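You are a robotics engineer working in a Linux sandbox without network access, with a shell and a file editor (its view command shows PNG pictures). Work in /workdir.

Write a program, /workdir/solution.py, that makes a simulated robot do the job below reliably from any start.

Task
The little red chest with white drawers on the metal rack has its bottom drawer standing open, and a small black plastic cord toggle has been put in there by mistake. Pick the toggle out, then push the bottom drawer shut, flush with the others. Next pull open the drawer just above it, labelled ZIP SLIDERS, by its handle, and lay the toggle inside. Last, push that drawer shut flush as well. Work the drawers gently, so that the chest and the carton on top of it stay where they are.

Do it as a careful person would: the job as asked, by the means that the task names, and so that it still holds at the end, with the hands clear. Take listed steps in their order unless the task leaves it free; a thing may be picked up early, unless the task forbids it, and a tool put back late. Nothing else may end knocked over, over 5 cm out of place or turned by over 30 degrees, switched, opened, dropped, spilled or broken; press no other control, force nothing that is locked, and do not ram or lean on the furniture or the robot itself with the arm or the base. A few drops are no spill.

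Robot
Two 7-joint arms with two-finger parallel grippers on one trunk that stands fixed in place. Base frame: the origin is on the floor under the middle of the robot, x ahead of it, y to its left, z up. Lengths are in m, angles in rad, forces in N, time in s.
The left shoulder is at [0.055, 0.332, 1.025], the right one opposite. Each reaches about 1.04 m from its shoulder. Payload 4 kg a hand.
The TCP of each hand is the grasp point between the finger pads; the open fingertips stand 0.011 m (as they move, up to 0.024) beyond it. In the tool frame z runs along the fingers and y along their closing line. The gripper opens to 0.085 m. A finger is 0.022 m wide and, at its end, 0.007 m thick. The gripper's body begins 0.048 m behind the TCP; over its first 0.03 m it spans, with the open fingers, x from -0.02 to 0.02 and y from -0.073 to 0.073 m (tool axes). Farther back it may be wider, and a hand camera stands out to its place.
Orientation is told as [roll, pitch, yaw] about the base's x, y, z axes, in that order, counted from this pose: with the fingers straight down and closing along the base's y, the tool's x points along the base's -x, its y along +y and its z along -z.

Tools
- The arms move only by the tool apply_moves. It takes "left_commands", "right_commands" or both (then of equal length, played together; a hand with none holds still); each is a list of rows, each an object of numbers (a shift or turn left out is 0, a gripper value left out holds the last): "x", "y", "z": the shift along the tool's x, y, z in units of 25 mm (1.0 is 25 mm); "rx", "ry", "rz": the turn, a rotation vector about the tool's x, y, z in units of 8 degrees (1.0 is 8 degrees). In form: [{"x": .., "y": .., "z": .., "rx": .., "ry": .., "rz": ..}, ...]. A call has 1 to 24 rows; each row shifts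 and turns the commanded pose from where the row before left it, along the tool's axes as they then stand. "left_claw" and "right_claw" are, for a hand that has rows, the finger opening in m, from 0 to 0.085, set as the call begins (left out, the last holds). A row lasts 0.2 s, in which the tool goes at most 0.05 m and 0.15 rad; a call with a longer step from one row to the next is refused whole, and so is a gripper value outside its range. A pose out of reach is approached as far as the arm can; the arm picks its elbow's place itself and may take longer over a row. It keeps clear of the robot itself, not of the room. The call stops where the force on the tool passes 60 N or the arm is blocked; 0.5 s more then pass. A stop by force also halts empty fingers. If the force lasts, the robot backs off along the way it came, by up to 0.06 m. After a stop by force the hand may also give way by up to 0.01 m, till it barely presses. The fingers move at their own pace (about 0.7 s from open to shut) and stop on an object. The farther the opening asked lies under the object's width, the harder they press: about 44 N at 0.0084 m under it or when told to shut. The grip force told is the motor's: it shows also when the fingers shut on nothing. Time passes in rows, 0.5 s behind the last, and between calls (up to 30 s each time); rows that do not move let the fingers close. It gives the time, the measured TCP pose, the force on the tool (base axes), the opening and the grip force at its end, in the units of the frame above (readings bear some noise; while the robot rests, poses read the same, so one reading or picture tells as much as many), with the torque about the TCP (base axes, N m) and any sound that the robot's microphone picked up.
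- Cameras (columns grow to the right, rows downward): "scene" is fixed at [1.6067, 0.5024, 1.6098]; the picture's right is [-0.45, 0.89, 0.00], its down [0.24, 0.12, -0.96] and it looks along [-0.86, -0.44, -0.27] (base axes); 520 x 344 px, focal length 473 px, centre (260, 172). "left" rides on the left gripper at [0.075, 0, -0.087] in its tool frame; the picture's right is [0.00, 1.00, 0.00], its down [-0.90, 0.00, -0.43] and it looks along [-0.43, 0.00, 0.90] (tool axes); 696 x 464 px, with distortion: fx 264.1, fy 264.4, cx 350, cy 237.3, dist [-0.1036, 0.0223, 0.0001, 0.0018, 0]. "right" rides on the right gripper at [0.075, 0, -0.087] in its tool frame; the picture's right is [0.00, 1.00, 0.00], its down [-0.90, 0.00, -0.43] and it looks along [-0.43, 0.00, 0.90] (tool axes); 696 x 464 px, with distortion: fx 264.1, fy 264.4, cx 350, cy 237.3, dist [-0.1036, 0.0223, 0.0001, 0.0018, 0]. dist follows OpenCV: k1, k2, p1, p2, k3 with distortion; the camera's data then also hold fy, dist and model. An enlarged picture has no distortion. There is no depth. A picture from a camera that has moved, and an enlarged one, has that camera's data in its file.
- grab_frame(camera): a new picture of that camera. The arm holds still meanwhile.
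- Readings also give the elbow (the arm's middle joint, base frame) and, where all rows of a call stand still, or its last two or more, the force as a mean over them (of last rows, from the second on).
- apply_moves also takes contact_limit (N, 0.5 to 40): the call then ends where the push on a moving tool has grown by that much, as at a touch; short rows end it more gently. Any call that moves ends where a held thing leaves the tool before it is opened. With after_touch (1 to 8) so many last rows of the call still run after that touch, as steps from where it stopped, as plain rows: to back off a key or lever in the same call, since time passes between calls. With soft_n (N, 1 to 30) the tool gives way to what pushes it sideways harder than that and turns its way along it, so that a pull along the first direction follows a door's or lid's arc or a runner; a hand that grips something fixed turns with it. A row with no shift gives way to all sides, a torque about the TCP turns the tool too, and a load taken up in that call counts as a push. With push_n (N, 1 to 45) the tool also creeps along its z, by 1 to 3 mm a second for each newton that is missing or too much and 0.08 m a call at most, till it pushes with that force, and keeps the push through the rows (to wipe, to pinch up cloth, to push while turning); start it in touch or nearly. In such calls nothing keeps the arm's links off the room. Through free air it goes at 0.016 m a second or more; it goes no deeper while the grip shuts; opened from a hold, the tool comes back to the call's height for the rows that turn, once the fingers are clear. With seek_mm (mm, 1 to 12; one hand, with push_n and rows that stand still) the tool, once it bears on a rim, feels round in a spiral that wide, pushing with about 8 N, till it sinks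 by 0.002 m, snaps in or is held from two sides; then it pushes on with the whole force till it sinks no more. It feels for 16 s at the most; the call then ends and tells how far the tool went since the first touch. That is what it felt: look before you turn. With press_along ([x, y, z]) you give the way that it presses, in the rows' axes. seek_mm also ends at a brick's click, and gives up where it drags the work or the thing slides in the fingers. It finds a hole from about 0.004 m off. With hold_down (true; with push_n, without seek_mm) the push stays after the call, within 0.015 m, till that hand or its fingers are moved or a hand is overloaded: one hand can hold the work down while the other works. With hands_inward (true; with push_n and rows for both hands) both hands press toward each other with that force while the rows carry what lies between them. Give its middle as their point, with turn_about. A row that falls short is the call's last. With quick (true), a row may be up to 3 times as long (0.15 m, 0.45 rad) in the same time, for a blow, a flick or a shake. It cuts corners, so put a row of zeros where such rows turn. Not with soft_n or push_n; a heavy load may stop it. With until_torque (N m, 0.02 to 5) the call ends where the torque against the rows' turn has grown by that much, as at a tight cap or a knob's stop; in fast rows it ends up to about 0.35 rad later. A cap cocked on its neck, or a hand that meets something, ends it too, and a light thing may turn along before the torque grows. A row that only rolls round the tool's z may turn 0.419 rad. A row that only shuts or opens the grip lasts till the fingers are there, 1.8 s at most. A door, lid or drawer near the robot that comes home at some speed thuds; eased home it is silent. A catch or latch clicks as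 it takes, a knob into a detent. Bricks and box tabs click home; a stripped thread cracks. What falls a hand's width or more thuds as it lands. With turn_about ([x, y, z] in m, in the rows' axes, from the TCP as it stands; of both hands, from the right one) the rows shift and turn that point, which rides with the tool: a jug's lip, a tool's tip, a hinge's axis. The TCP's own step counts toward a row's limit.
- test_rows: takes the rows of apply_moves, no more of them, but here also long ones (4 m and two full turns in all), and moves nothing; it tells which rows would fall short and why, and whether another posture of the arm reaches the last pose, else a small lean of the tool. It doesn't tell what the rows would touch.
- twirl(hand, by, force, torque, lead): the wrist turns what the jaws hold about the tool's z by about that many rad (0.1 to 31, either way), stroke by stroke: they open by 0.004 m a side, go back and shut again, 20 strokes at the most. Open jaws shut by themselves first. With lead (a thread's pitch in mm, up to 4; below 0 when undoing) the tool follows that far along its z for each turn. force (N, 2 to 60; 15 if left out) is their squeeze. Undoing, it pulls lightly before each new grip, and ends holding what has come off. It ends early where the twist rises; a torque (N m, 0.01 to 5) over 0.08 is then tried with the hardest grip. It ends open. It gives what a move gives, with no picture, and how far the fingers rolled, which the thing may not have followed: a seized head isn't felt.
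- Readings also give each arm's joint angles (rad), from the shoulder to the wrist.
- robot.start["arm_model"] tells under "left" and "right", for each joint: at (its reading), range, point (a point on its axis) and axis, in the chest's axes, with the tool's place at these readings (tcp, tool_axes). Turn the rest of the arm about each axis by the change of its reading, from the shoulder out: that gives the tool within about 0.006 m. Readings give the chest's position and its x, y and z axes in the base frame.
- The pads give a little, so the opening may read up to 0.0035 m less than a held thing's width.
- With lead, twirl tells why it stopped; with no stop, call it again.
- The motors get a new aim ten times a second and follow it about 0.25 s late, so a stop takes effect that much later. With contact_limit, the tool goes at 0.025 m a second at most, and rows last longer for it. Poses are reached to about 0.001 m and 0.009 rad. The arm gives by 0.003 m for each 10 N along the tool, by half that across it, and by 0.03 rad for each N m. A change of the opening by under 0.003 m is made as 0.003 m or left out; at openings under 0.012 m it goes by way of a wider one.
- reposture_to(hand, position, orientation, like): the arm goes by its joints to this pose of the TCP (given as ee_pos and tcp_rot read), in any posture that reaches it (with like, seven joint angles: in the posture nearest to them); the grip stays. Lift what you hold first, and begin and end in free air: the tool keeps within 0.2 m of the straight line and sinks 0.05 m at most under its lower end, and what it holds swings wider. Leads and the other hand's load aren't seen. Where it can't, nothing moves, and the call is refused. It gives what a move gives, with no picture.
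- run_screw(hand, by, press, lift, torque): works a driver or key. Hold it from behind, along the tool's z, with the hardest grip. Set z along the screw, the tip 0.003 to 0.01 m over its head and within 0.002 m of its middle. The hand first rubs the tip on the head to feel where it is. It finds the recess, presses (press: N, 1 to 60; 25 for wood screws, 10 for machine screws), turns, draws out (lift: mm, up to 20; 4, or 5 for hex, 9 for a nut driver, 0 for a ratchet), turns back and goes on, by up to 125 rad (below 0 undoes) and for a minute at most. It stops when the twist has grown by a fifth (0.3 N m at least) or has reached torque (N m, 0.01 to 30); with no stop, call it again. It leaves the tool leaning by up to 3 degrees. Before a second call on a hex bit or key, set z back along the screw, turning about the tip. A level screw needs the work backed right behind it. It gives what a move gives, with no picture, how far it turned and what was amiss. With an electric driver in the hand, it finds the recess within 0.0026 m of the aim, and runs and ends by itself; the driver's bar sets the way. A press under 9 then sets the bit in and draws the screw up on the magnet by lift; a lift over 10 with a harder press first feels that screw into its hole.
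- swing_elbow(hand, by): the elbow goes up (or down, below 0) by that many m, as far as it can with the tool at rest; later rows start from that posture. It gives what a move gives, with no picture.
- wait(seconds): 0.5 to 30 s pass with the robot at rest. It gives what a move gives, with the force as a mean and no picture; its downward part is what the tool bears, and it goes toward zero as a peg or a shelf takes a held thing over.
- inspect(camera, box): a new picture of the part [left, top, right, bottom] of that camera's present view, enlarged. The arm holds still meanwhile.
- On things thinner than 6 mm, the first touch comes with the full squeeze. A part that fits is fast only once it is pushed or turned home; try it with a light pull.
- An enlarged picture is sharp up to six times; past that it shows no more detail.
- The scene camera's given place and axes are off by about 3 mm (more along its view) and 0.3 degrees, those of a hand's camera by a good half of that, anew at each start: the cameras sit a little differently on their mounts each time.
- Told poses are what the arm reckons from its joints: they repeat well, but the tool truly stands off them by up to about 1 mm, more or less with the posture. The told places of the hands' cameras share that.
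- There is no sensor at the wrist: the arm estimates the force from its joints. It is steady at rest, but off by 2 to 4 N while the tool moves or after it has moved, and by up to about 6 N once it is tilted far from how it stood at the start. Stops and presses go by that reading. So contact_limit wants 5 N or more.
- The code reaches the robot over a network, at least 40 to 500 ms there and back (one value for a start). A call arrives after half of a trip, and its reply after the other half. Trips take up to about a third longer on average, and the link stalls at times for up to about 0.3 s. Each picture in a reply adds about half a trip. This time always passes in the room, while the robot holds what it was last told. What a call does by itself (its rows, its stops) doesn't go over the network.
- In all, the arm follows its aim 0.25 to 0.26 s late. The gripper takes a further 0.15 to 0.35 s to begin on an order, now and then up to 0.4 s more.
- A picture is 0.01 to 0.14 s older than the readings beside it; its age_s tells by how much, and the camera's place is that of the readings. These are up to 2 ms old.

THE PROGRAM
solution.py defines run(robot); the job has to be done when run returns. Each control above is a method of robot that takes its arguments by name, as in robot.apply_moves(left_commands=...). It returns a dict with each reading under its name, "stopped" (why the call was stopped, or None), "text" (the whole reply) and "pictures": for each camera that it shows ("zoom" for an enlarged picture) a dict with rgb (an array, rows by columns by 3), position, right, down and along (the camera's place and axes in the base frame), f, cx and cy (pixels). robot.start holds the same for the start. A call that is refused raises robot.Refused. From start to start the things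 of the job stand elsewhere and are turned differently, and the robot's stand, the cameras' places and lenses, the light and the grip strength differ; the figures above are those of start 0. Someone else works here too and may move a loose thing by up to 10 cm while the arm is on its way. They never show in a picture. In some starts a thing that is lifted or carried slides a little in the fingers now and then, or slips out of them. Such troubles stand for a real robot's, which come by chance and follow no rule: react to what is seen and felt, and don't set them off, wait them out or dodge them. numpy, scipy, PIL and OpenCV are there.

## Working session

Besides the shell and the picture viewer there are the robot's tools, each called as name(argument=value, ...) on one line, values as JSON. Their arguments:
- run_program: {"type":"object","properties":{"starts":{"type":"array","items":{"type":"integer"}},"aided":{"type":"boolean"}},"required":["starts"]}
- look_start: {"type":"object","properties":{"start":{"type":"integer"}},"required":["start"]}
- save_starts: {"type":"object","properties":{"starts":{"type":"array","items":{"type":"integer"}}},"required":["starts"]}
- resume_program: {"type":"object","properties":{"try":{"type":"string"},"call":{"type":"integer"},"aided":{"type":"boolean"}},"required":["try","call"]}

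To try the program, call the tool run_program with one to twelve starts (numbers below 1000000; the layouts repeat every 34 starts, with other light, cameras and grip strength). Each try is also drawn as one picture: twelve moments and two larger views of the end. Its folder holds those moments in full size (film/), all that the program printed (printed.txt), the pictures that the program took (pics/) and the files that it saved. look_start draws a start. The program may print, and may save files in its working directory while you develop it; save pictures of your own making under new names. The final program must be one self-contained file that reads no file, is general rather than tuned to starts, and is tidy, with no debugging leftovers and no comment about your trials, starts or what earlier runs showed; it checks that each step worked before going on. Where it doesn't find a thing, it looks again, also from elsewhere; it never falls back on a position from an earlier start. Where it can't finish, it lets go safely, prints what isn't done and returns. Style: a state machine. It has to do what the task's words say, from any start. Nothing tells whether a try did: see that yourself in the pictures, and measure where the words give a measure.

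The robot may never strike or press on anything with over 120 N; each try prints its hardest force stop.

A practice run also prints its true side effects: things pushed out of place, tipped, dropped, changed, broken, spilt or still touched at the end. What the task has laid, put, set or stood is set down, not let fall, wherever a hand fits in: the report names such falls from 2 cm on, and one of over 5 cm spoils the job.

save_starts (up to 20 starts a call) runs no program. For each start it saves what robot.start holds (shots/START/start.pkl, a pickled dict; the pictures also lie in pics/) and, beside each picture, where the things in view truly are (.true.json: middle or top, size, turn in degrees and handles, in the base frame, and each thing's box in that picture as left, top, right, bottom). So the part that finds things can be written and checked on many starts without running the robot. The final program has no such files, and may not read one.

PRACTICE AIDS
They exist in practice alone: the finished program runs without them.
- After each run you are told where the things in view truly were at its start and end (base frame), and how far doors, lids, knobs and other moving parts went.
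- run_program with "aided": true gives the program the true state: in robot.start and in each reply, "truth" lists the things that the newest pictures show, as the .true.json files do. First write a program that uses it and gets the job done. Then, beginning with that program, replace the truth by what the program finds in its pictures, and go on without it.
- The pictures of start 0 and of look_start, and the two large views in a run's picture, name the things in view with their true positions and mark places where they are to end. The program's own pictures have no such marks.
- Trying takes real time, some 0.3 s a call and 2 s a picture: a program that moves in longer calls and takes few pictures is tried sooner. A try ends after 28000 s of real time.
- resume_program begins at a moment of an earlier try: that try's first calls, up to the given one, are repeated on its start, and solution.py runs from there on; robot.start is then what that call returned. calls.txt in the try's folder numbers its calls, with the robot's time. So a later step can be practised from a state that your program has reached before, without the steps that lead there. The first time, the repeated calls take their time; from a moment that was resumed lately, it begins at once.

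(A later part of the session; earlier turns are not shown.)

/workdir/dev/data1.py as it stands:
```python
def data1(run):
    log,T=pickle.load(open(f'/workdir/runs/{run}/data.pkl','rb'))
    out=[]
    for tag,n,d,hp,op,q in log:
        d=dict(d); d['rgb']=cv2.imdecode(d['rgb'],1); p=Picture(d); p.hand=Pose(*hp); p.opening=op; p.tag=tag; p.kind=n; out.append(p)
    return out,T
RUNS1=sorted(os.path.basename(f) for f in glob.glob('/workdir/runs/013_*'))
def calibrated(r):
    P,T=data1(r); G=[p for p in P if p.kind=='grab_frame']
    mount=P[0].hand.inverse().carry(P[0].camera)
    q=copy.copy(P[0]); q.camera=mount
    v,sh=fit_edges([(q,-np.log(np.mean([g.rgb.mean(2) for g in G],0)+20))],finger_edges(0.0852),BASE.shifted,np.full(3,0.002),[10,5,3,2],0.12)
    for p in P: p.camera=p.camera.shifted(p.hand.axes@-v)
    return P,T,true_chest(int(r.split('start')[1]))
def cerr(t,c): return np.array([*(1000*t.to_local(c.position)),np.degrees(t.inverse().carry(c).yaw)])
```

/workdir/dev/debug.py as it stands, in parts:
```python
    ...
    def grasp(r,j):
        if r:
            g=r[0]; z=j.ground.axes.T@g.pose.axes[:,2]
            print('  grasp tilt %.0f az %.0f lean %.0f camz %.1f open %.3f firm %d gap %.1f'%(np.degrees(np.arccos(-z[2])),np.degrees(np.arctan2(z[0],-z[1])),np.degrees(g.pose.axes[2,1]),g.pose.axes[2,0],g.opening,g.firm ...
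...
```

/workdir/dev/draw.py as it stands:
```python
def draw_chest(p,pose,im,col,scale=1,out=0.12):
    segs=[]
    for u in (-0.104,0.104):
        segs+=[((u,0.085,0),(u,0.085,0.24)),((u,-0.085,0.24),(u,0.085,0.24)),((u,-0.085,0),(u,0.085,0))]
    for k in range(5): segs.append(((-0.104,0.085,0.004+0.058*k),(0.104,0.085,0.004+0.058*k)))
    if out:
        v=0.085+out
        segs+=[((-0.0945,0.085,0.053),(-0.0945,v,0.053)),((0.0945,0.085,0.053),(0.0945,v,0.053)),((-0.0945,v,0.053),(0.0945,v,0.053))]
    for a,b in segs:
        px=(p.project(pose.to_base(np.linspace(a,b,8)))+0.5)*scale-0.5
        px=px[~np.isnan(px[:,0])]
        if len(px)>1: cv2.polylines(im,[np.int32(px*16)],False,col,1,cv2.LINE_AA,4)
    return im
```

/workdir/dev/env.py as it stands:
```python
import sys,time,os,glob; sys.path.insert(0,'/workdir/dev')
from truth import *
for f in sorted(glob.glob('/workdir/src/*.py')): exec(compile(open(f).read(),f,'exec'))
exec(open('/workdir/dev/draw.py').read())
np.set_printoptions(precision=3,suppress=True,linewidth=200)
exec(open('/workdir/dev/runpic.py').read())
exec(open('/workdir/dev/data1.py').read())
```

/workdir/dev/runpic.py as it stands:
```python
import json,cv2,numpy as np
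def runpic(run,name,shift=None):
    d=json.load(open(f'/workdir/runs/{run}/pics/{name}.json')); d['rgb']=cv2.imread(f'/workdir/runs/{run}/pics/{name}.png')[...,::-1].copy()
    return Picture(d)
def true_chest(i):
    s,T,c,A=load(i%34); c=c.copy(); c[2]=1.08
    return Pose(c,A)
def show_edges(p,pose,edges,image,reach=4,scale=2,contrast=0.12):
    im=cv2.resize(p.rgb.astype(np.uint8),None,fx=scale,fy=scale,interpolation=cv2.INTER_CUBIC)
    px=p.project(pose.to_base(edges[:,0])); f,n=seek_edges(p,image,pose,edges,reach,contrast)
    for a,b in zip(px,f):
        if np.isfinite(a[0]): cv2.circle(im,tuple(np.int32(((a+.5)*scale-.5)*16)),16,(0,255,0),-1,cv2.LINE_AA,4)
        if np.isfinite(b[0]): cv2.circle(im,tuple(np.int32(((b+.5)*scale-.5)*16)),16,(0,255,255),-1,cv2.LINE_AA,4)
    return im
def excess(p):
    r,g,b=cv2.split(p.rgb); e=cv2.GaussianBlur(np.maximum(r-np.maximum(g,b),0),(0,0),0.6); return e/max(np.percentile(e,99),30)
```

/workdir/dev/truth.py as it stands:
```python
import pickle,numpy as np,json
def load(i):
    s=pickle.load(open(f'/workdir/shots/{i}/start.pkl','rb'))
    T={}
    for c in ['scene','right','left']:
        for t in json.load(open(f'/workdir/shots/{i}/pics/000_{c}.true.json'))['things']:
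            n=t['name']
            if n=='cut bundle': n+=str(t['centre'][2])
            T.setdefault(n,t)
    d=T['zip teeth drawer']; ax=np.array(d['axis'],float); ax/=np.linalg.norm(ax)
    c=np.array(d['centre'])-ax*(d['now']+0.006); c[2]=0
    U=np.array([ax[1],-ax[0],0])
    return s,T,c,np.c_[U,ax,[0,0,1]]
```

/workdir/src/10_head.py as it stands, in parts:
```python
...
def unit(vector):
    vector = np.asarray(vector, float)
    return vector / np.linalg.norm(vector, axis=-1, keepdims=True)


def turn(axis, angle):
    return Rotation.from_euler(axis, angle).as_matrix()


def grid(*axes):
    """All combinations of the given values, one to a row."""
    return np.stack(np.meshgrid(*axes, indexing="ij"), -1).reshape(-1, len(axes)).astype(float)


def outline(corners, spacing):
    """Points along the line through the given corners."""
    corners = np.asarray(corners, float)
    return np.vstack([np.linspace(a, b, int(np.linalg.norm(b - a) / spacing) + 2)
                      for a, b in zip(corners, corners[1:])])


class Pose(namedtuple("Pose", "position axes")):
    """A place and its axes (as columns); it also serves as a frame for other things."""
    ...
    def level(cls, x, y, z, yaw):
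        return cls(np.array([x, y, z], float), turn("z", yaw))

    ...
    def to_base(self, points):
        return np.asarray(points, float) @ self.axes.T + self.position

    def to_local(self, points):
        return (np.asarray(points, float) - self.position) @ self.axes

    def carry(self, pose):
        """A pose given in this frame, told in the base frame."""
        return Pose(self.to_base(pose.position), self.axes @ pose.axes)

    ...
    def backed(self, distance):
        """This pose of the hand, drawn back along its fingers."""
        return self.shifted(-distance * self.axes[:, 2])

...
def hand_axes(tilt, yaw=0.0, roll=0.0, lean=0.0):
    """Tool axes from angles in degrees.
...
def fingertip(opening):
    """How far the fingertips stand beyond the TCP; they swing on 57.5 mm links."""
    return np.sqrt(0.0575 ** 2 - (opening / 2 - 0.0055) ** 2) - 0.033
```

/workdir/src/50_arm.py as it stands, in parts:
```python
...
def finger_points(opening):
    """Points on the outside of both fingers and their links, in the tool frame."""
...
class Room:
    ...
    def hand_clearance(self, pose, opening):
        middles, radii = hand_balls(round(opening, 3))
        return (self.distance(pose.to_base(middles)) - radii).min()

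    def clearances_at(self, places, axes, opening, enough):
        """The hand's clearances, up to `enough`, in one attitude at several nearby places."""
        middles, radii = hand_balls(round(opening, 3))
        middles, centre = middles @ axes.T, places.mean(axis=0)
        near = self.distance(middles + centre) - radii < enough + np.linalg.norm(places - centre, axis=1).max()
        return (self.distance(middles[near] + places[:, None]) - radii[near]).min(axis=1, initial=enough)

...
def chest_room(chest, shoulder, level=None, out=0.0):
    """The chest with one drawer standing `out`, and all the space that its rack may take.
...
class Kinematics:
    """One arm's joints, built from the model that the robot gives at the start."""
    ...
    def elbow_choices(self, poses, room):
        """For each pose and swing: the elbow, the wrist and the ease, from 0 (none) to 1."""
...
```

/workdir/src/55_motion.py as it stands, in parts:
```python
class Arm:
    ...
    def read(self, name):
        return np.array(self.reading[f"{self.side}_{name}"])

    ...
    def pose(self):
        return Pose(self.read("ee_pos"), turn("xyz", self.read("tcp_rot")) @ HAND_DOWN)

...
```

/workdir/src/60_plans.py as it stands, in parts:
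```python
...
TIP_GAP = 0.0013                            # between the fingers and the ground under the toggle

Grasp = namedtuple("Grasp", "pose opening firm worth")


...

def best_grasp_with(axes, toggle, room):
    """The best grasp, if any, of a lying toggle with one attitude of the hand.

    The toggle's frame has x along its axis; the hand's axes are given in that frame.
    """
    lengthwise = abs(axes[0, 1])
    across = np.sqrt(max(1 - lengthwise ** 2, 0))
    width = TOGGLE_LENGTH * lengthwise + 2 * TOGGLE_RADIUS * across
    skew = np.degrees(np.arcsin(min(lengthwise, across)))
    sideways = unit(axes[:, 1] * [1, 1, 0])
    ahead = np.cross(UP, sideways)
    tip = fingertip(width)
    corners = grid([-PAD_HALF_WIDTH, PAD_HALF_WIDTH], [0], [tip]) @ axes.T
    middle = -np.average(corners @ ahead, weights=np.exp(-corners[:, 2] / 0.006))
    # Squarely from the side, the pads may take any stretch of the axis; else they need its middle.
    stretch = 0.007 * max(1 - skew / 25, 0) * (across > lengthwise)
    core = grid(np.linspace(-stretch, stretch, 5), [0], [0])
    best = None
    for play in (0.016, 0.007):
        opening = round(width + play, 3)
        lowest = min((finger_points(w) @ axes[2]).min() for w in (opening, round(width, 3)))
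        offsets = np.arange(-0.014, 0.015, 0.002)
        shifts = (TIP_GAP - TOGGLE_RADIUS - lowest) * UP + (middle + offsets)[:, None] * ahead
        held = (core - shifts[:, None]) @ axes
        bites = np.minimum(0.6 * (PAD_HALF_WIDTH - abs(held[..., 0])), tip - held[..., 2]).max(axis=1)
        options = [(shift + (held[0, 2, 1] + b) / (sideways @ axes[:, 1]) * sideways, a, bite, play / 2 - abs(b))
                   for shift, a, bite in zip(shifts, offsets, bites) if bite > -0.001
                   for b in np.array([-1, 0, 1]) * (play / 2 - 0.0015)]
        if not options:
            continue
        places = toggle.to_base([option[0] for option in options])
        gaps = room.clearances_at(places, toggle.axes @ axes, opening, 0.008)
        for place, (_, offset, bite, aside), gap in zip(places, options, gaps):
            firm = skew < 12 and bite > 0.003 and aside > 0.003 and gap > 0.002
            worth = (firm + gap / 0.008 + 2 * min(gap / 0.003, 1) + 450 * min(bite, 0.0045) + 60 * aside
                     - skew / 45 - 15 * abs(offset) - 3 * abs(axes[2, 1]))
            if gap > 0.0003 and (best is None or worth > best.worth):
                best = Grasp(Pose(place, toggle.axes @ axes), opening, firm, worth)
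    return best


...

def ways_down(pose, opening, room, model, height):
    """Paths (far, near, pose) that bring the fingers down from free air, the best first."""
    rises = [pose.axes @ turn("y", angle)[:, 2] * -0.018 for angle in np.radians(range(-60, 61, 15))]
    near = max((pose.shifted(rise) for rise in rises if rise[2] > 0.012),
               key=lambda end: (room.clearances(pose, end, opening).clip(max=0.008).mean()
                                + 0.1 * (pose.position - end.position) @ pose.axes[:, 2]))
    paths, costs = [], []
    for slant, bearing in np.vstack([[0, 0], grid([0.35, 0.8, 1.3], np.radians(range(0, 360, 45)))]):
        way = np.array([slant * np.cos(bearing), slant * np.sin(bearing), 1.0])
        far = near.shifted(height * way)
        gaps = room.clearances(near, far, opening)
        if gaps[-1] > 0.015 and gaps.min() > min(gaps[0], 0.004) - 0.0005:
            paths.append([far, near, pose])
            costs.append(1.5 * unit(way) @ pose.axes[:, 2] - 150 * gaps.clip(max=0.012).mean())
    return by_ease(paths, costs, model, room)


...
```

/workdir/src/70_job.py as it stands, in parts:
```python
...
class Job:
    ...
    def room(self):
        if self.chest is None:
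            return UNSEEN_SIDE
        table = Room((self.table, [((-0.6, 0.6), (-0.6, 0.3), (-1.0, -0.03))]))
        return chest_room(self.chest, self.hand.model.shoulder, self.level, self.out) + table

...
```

```bash
cd /workdir; python - <<'E'
p='src/60_plans.py'; s=open(p).read()
a=s.index('def best_grasp_with'); b=s.index('def ways_down')
s=s[:a]+'''def best_grasp_with(axes, toggle, room):
    """The best grasp, if any, of a lying toggle with one attitude of the hand.

    The toggle's frame has x along its axis; the hand's axes are given in that frame.
    """
    sideways = unit(axes[:, 1] * [1, 1, 0])
    ahead = np.cross(UP, sideways)
    lengthwise, across = abs(sideways[:2])
    width = round(TOGGLE_LENGTH * lengthwise + 2 * TOGGLE_RADIUS * across, 3)
    skew = np.degrees(np.arcsin(min(lengthwise, across)))
    tip = fingertip(width)
    pad = outline([(-PAD_HALF_WIDTH, 0, 0), (-PAD_HALF_WIDTH, 0, tip),
                   (PAD_HALF_WIDTH, 0, tip), (PAD_HALF_WIDTH, 0, 0)], 0.001) @ axes.T
    best = None
    for play in (0.014, 0.008):
        opening = width + play
        height = TIP_GAP - TOGGLE_RADIUS - min((finger_points(w) @ axes[2]).min() for w in (opening, width))
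        depths = -(height + pad[:, 2] + width / 2 * abs(axes[2, 1]))    # of the higher pad, under the axis
        if depths.max() < (0.0022 if across > lengthwise else 0.001):
            continue
        stretch = pad[depths > 0] @ ahead
        leeway = (np.ptp(stretch) / 2 + (0.005 if across > lengthwise else 0.0)) * max(1 - skew / 30, 0)
        offsets = grid(np.arange(-4, 5) * 0.003, np.array([-1, 0, 1]) * (play / 2 - 0.002))
        offsets = offsets[abs(offsets[:, 0]) <= leeway + 0.001]
        middle = (height * UP - stretch.mean() * ahead
                  + height * axes[2, 1] / (sideways @ axes[:, 1]) * -sideways)
        places = toggle.to_base(middle + offsets @ [ahead, sideways])
        gaps = room.clearances_at(places, toggle.axes @ axes, opening, 0.008)
        for place, (along, aside), gap in zip(places, abs(offsets), gaps):
            worth = (3 * min(gap / 0.004, 1) + gap / 0.008 + depths.max() / 0.0045 + (play / 2 - aside) / 0.007
                     - (skew / 22) ** 2 - along / 0.012 - 2 * abs(axes[2, 1]))
            if gap > 0.0018 and (best is None or worth > best.worth):
                firm = skew < 22 and depths.max() > 0.003 and along < 0.7 * leeway + 0.001
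                best = Grasp(Pose(place, toggle.axes @ axes), opening, firm, worth)
    return best


def toggle_grasps(toggle, room, model, leans):
    """Ways to take the toggle that suit the arm, the best first, one for each attitude."""
    yaws = grid(range(0, 360, 90), range(-30, 31, 10)).sum(axis=1)
    attitudes = [hand_axes(tilt, yaw, lean=lean) for yaw, tilt, lean in grid(yaws, range(-60, 61, 8), leans)]
    poses = [toggle.carry(Pose(np.zeros(3), axes)).backed(0.03) for axes in attitudes]
    eases = model.elbow_choices(poses, room)[2].max(axis=1)
    grasps = [(best_grasp_with(axes, toggle, room), ease) for axes, pose, ease in zip(attitudes, poses, eases)
              if ease and room.hand_clearance(pose, 0.02) > -0.012]
    return sorted((grasp._replace(worth=grasp.worth + 0.7 * np.sqrt(ease)) for grasp, ease in grasps if grasp),
                  key=lambda grasp: -grasp.worth)


'''+s[b:]
open(p,'w').write(s)
E
cat > /tmp/t.py <<'E'
exec(open('/workdir/dev/env.py').read())
s,T,c,A=load(2); t=true_chest(2); m=Kinematics(s,'right'); room=chest_room(t,m.shoulder,0,0.12)
def desc(g,tog):
    z=t.axes.T@g.pose.axes[:,2]; ax=tog.axes.T@g.pose.axes
    return 'tilt %.0f az %.0f lean %.0f close %.0f camz %.1f open %.3f firm %d gap %.1f w %.1f'%(np.degrees(np.arccos(-z[2])),np.degrees(np.arctan2(z[0],-z[1])),np.degrees(g.pose.axes[2,1]),np.degrees(np.arctan2(abs(ax[1,1]),abs(ax[0,1]))),g.pose.axes[2,0],g.opening,g.firm,1000*room.hand_clearance(g.pose,g.opening),g.worth)
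for u,v,y in [(36,138,37),(-59,87,134),(76,185,144),(-72,91,106),(0,88,27),(74,195,179),(82,157,87),(-67,187,28),(-59,97,175)]:
    tog=t.carry(Pose.level(u/1000,v/1000,0.019,np.radians(y))); t0=time.time()
    G=toggle_grasps(tog,room,m,(0,)); t1=time.time(); H=toggle_grasps(tog,room,m,(-14,-7,7,14))
    print(u,v,y,'%.1f %.1f'%(t1-t0,time.time()-t1),len(G),G and desc(G[0],tog),'|',len(H),H and desc(H[0],tog))
    for g in (G+H)[:1]+H[:1]:
        # centre check
        print('     toggle in hand',(1000*g.pose.to_local(tog.position)).round(1))
E
python /tmp/t.py
```

```text
36 138 37 0.5 1.7 36 tilt 36 az 37 lean 0 close 0 camz 0.6 open 0.036 firm 1 gap 7.0 w 6.6 | 60 tilt 37 az 39 lean 6 close 6 camz -0.6 open 0.037 firm 0 gap 14.5 w 5.8
     toggle in hand [-7.4  0.  21. ]
     toggle in hand [ 9.  -0.  22.1]
-59 87 134 0.3 1.5 0 [] | 0 []
76 185 144 0.5 1.8 0 [] | 0 []
-72 91 106 0.4 1.6 0 [] | 0 []
0 88 27 0.3 1.3 0 [] | 0 []
74 195 179 0.6 1.6 55 tilt 12 az 79 lean 0 close 80 camz -0.2 open 0.030 firm 1 gap 7.0 w 5.5 | 21 tilt 44 az 79 lean 5 close 85 camz 0.7 open 0.028 firm 0 gap 3.7 w 4.9
     toggle in hand [ 1.  -5.  21.7]
     toggle in hand [-6.3 -0.  24.4]
82 157 87 0.3 1.0 18 tilt 36 az 7 lean 0 close 80 camz 0.6 open 0.030 firm 1 gap 5.0 w 5.3 | 14 tilt 37 az 9 lean 6 close 86 camz -0.6 open 0.028 firm 0 gap 3.5 w 4.3
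     toggle in hand [-7.2  5.  21.4]
     toggle in hand [ 8.5 -5.  21.9]
-67 187 28 0.7 1.6 8 tilt 4 az -92 lean 0 close 60 camz -0.1 open 0.035 firm 0 gap 4.0 w 3.2 | 0 []
     toggle in hand [ 0.1  5.  20.4]
-59 97 175 0.3 1.2 0 [] | 0 []
```

```bash
cd /workdir; python - <<'E'
p='src/60_plans.py'; s=open(p).read()
a=s.index('def ways_down')
s=s[:a]+'''def toggle_drags(toggle, goal, room, model):
    """Ways to set the shut fingertips on the toggle and draw it toward a goal, the best first."""
    way = toggle.to_local(goal) * [1, 1, 0]
    strokes = np.array([length * turn("z", angle) @ unit(way) for length, angle in grid(
        np.minimum([0.02, 0.035, 0.05], np.linalg.norm(way)), np.radians([-40, -20, 0, 20, 40]))])
    drags = []
    for tilt, yaw, roll in grid(range(0, 61, 10), grid([0, 180], range(-45, 46, 15)).sum(axis=1) + 90,
                                range(0, 360, 90)):
        axes = hand_axes(tilt, yaw, roll)
        tip = grid([-PAD_HALF_WIDTH, PAD_HALF_WIDTH], [-PAD_THICKNESS, PAD_THICKNESS], [fingertip(0.0)]) @ axes.T
        low = tip[tip[:, 2] < tip[:, 2].min() + 0.001]          # the corners of its lowest edge or face
        leeway = np.ptp(low[:, 1]) / 2 - 0.003
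        offsets = grid([-0.006, 0.0, 0.006], [-leeway, 0.0, leeway], [TOGGLE_RADIUS])
        poses = [toggle.carry(Pose(offset - low.mean(axis=0), axes)) for offset in offsets]
        gaps = room.clearances_at(np.array([pose.position for pose in poses]), poses[0].axes, 0.0, 0.01)
        ease = model.elbow_choices(poses[4:5], room)[2].max()
        worths = (3 * np.minimum(gaps / 0.006, 1) + gaps / 0.01 - abs(offsets[:, 0]) / 0.012
                  - offsets[:, 1] * (unit(way)[1] / 0.012) - abs(offsets[:, 1]) / 0.016 + leeway / 0.01)
        if gaps[worths.argmax()] < 0.004 or not ease:
            continue
        pose = poses[worths.argmax()]
        places = pose.position + np.linspace(0.25, 1, 4)[:, None, None] * (strokes @ toggle.axes.T)
        free = room.clearances_at(places.reshape(-1, 3), pose.axes, 0.0, 0.005).reshape(4, -1).min(axis=0) > 0.004
        gains = free * (strokes @ unit(way) - 0.4 * np.linalg.norm(strokes, axis=1))
        if gains.max() > 0:
            drags.append(Drag(pose, toggle.axes @ strokes[gains.argmax()],
                              worths.max() + gains.max() / 0.015 + 0.7 * np.sqrt(ease)))
    return sorted(drags, key=lambda drag: -drag.worth)


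'''+s[a:]
s=s.replace('Grasp = namedtuple("Grasp", "pose opening firm worth")','Grasp = namedtuple("Grasp", "pose opening firm worth")\nDrag = namedtuple("Drag", "pose stroke worth")')
open(p,'w').write(s)
E
cat > /tmp/t.py <<'E'
exec(open('/workdir/dev/env.py').read())
s,T,c,A=load(2); t=true_chest(2); m=Kinematics(s,'right'); room=chest_room(t,m.shoulder,0,0.12)
def desc(g,tog):
    z=t.axes.T@g.pose.axes[:,2]
    return 'tilt %.0f az %.0f x %s stroke %s gap %.1f w %.1f'%(np.degrees(np.arccos(-z[2])),np.degrees(np.arctan2(z[0],-z[1])),(t.axes.T@g.pose.axes[:,0]).round(1),(1000*t.axes.T@g.stroke).round(),1000*room.hand_clearance(g.pose,0.0),g.worth)
for u,v,y in [(-59,87,134),(76,185,144),(-72,91,106),(0,88,27),(-67,187,28),(-59,97,175),(85,191,90),(80,196,0),(-85,90,90),(-80,87,0),(80,87,0),(79,87,45),(79,87,135),(0,70,0),(-50,70,90),(0,55,0)]:
    tog=t.carry(Pose.level(u/1000,v/1000,0.019,np.radians(y))); t0=time.time()
    G=toggle_drags(tog,t.to_base((0,0.15,0)),room,m)
    print(u,v,y,'%.1f'%(time.time()-t0),len(G),G and desc(G[0],tog))
E
python /tmp/t.py
```

```text
-59 87 134 1.6 4 tilt 40 az -1 x [ 0.   0.8 -0.6] stroke [34. 36.  0.] gap 5.3 w 5.3
76 185 144 1.0 8 tilt 10 az 39 x [ 0.8  0.6 -0. ] stroke [-45. -21.   0.] gap 5.7 w 5.0
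-72 91 106 1.5 14 tilt 50 az -14 x [-1.   0.2  0. ] stroke [20. -0.  0.] gap 6.2 w 5.5
0 88 27 1.2 0 []
-67 187 28 1.6 53 tilt 10 az -32 x [-0.8  0.5  0. ] stroke [ 44. -24.   0.] gap 6.7 w 6.0
-59 97 175 1.2 0 []
85 191 90 0.9 0 []
80 196 0 0.8 0 []
-85 90 90 1.3 0 []
-80 87 0 1.3 0 []
80 87 0 1.3 1 tilt 60 az 45 x [ 0.7  0.7 -0. ] stroke [-27.  22.   0.] gap 4.3 w 4.6
79 87 45 1.2 0 []
79 87 135 1.3 2 tilt 60 az 30 x [-0.9 -0.5  0. ] stroke [-20.  -0.   0.] gap 5.4 w 4.2
0 70 0 1.3 0 []
-50 70 90 1.3 0 []
0 55 0 1.4 0 []
```

```bash
cd /workdir && wc -l src/* dev/* && cat src/10_head* src/20_pic* src/25_edges*
```

```text
  130 src/10_head.py
   62 src/20_pic.py
   54 src/25_edges.py
   72 src/30_chest.py
   70 src/35_measure.py
   53 src/40_toggle.py
   30 src/45_table.py
  268 src/50_arm.py
   86 src/55_motion.py
   53 src/57_eye.py
  169 src/60_plans.py
  351 src/70_job.py
   34 dev/base.py
    3 dev/build.sh
   31 dev/collect1.py
   15 dev/data1.py
   70 dev/debug.py
   13 dev/draw.py
    7 dev/env.py
   39 dev/ex1.py
   29 dev/ex2.py
   28 dev/ex3.py
   23 dev/ex4.py
   15 dev/exlib.py
   29 dev/kin.py
    9 dev/mont.py
   17 dev/ortho.py
   16 dev/runpic.py
   14 dev/t_scene.py
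   13 dev/truth.py
    9 dev/view.py
 1812 total
"""Move the cord toggle from the open bottom drawer of the red chest to the drawer above it.

The right hand does the work.  It needs empty fingers for the handle, so the toggle
rests on the wooden table while the drawers are changed over.  The chest slides under
less force than the arm can feel, so every push and pull is measured in pictures.

Chest frame: the origin is the middle of the chest's foot, u runs along its front,
v out of its front, z up.  Lengths are in m, angles in rad unless they say degrees.
"""
import copy
import functools
import itertools
from collections import Counter, namedtuple

import cv2
import numpy as np
from scipy.ndimage import distance_transform_edt
from scipy.optimize import least_squares
from scipy.spatial.transform import Rotation

# The chest and its drawers.
HALF_WIDTH, FRONT, HEIGHT = 0.104, 0.085, 0.240
RAIL, PITCH = 0.008, 0.058                  # the red frame's bars; from drawer to drawer
INNER_HALF_WIDTH, WALL = 0.091, 0.003
FLOOR_Z, RIM_Z = 0.013, 0.053               # heights in the bottom drawer
TAB_Z, TAB_HALF_WIDTH, TAB_DEPTH, TAB_THICKNESS = 0.021, 0.016, 0.022, 0.006
LABEL_Z = 0.039                             # the middle of a label's lettering
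DRAWER_DEPTH, TRAVEL = 0.16, 0.128
BOTTOM, SLIDERS = 0, 1
SHELF_HEIGHT = 1.08                         # nominal; the close pictures correct it
TABLE_HEIGHT = 0.75                         # nominal; a touch corrects it

# The toggle is a small, slightly tapered barrel.
TOGGLE_RADIUS, TOGGLE_LENGTH = 0.006, 0.022
TOGGLE_PROFILE = ((-0.011, 0.0046), (-0.0098, 0.0058), (0.0098, 0.0045), (0.011, 0.0033))  # x, radius

# The gripper.
OPEN, EMPTY = 0.085, 0.004                  # openings: the widest; under this it holds nothing
TAB_OPENING = 0.026
PAD_HALF_WIDTH, PAD_THICKNESS, PAD_LENGTH = 0.011, 0.007, 0.0375
HAND_DOWN = np.diag([-1.0, 1.0, -1.0])
UP = np.array([0.0, 0.0, 1.0])


class GiveUp(Exception):
    """The job cannot be carried on."""


# ---------------------------------------------------------------- geometry

def unit(vector):
    vector = np.asarray(vector, float)
    return vector / np.linalg.norm(vector, axis=-1, keepdims=True)


def turn(axis, angle):
    return Rotation.from_euler(axis, angle).as_matrix()


def grid(*axes):
    """All combinations of the given values, one to a row."""
    return np.stack(np.meshgrid(*axes, indexing="ij"), -1).reshape(-1, len(axes)).astype(float)


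def outline(corners, spacing):
    """Points along the line through the given corners."""
    corners = np.asarray(corners, float)
    return np.vstack([np.linspace(a, b, int(np.linalg.norm(b - a) / spacing) + 2)
                      for a, b in zip(corners, corners[1:])])


class Pose(namedtuple("Pose", "position axes")):
    """A place and its axes (as columns); it also serves as a frame for other things."""

    @classmethod
    def level(cls, x, y, z, yaw):
        return cls(np.array([x, y, z], float), turn("z", yaw))

    @property
    def yaw(self):
        return np.arctan2(self.axes[1, 0], self.axes[0, 0])

    def to_base(self, points):
        return np.asarray(points, float) @ self.axes.T + self.position

    def to_local(self, points):
        return (np.asarray(points, float) - self.position) @ self.axes

    def carry(self, pose):
        """A pose given in this frame, told in the base frame."""
        return Pose(self.to_base(pose.position), self.axes @ pose.axes)

    def inverse(self):
        return Pose(-self.position @ self.axes, self.axes.T)

    def shifted(self, shift):
        return Pose(self.position + shift, self.axes)

    def backed(self, distance):
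        """This pose of the hand, drawn back along its fingers."""
        return self.shifted(-distance * self.axes[:, 2])

    def towards(self, other, share):
        spin = Rotation.from_matrix(self.axes.T @ other.axes).as_rotvec()
        return Pose(self.position + share * (other.position - self.position),
                    self.axes @ Rotation.from_rotvec(share * spin).as_matrix())

    def apart(self, other):
        """The distance and the angle to another pose."""
        return (np.linalg.norm(other.position - self.position),
                Rotation.from_matrix(self.axes.T @ other.axes).magnitude())


def hand_axes(tilt, yaw=0.0, roll=0.0, lean=0.0):
    """Tool axes from angles in degrees.

    The fingers rise by `tilt` from straight down toward -v, with the camera on top;
    `yaw` swings them toward +u, `roll` turns the hand about them, and `lean` tips
    the closing line out of level.
    """
    upright = np.array([[0.0, -1.0, 0.0], [-1.0, 0.0, 0.0], [0.0, 0.0, -1.0]])
    angles = np.radians([yaw, tilt, lean, roll])
    return (turn("z", angles[0]) @ upright @ turn("y", angles[1])
            @ turn("x", angles[2]) @ turn("z", angles[3]))


def fingertip(opening):
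    """How far the fingertips stand beyond the TCP; they swing on 57.5 mm links."""
    return np.sqrt(0.0575 ** 2 - (opening / 2 - 0.0055) ** 2) - 0.033


# ---------------------------------------------------------------- pictures

class Picture:
    """An image together with its camera."""

    def __init__(self, data):
        self.rgb = np.asarray(data["rgb"], np.float32)
        self.camera = Pose(np.array(data["position"]),
                           np.column_stack([data["right"], data["down"], data["along"]]))
        self.focal = np.array([data["f"], data.get("fy", data["f"])])
        self.centre = np.array([data["cx"], data["cy"]]) - 0.5
        self.distortion = data.get("dist", np.zeros(5))

    def project(self, points):
        """Pixels of base-frame points; NaN for those out of the lens's field."""
        local = self.camera.to_local(points)
        depth = np.where(local[..., 2] > 0.02, local[..., 2], np.nan)
        x, y = local[..., 0] / depth, local[..., 1] / depth
        k1, k2, p1, p2, k3 = self.distortion
        r2 = x * x + y * y
        gain = np.where(r2 < 4.0, 1 + r2 * (k1 + r2 * (k2 + r2 * k3)), np.nan)
        bent = np.stack([x * gain + 2 * p1 * x * y + p2 * (r2 + 2 * x * x),
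                         y * gain + 2 * p2 * x * y + p1 * (r2 + 2 * y * y)], -1)
        return bent * self.focal + self.centre

    def read(self, image, points):
        return sample(image, self.project(points))

    def box_around(self, point, radius):
        """The pixel box about a point, for an enlarged picture; None if out of view."""
        pixel = self.project(point)
        size = np.array(self.rgb.shape[1::-1])
        half = self.focal[0] * radius / np.linalg.norm(point - self.camera.position)
        half = np.minimum(half * size / size[1], size / 2 - 1)
        if not np.all((pixel > 0) & (pixel < size)):
            return None
        pixel = np.clip(pixel, half, size - half)
        return [int(v) for v in (*(pixel - half), *(pixel + half))]

    def darkness(self):
        """On a log scale, so that contrasts are alike in light and in shadow."""
        return -np.log(cv2.GaussianBlur(self.rgb.max(axis=2), (0, 0), 0.6) + 12)

    def redness(self):
        """Near 1 on red, 0 on white, grey and black."""
        red, green, blue = cv2.split(self.rgb)
        return np.clip((red - np.maximum(green, blue)) / (red + 15), 0, 1)


def sample(image, pixels):
    """Values of a one-channel image between its pixels; NaN outside."""
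    height, width = image.shape
    x, y = pixels[..., 0], pixels[..., 1]
    inside = (x >= 0) & (x < width - 1) & (y >= 0) & (y < height - 1)
    x, y = np.where(inside, x, 0), np.where(inside, y, 0)
    i, j = y.astype(int), x.astype(int)
    a, b = y - i, x - j
    value = ((1 - a) * ((1 - b) * image[i, j] + b * image[i, j + 1])
             + a * ((1 - b) * image[i + 1, j] + b * image[i + 1, j + 1]))
    return np.where(inside, value, np.nan)


def edge_samples(start, end, outward, count):
    """Rows of (point, direction along the edge, direction off the surface) for one edge."""
    points = np.linspace(start, end, count)
    along = unit(np.subtract(end, start))
    return np.stack(np.broadcast_arrays(points, along, np.asarray(outward, float)), 1)


def seek_edges(picture, image, frame, edges, reach, contrast):
    """Where the image falls most steeply across the edges, within `reach` pixels of them.

    Gives the pixels that were found (NaN for none) and the edges' normals in the picture.
    """
    points, along, outward = edges[:, 0], edges[:, 1], edges[:, 2]
    pixels, ahead, beyond = (picture.project(frame.to_base(points + 0.001 * step))
                             for step in (0, along, outward))
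    tangent = (ahead - pixels) / np.linalg.norm(ahead - pixels, axis=1, keepdims=True)
    normal = tangent[:, ::-1] * [1, -1]
    normal *= np.sign(((beyond - pixels) * normal).sum(axis=1, keepdims=True))
    offsets = np.arange(-reach - 1, reach + 1.01, 0.25)
    line = pixels[:, None] + offsets[:, None] * normal[:, None]
    profile = np.mean([sample(image, line + k * tangent[:, None]) for k in (-1, 0, 1)], axis=0)
    fall = np.nan_to_num(profile[:, :-8] - profile[:, 8:])
    offsets = offsets[4:-4]
    peak = fall.argmax(axis=1)
    height = fall.max(axis=1)
    weight = np.clip(fall - 0.6 * height[:, None], 0, None) * (abs(offsets - offsets[peak, None]) < 2)
    middle = (weight * offsets).sum(axis=1) / (weight.sum(axis=1) + 1e-9)
    middle[(height < contrast) | (peak == 0) | (peak == len(offsets) - 1)] = np.nan
    return pixels + middle[:, None] * normal, normal


def fit_edges(views, edges, place, spread, reaches, contrast):
    """Fit the frame `place(values)` so that its edges lie on those in the views.

    Views are (picture, image) pairs; `spread` tells how far each value may be from 0.
    Gives the values and the share of the edges in view that then fit.
    """
    values = np.zeros(len(spread))
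    for reach in reaches:
        found = [seek_edges(*view, place(values), edges, reach, contrast) for view in views]

        def misses(trial):
            points = place(trial).to_base(edges[:, 0])
            return np.concatenate([((picture.project(points) - pixels) * normal).sum(axis=1)
                                   for (picture, _), (pixels, normal) in zip(views, found)])

        values = least_squares(lambda trial: np.append(np.nan_to_num(misses(trial)), trial / spread),
                               values, x_scale=spread, loss="cauchy", f_scale=reach / 4).x
    points = place(values).to_base(edges[:, 0])
    in_view = sum(np.isfinite(picture.read(image, points)).sum() for picture, image in views)
    fitting = np.nan_to_num(abs(misses(values)), nan=np.inf) < reaches[-1] / 2.5
    return values, fitting.sum() / max(in_view, len(edges) / 2)
```

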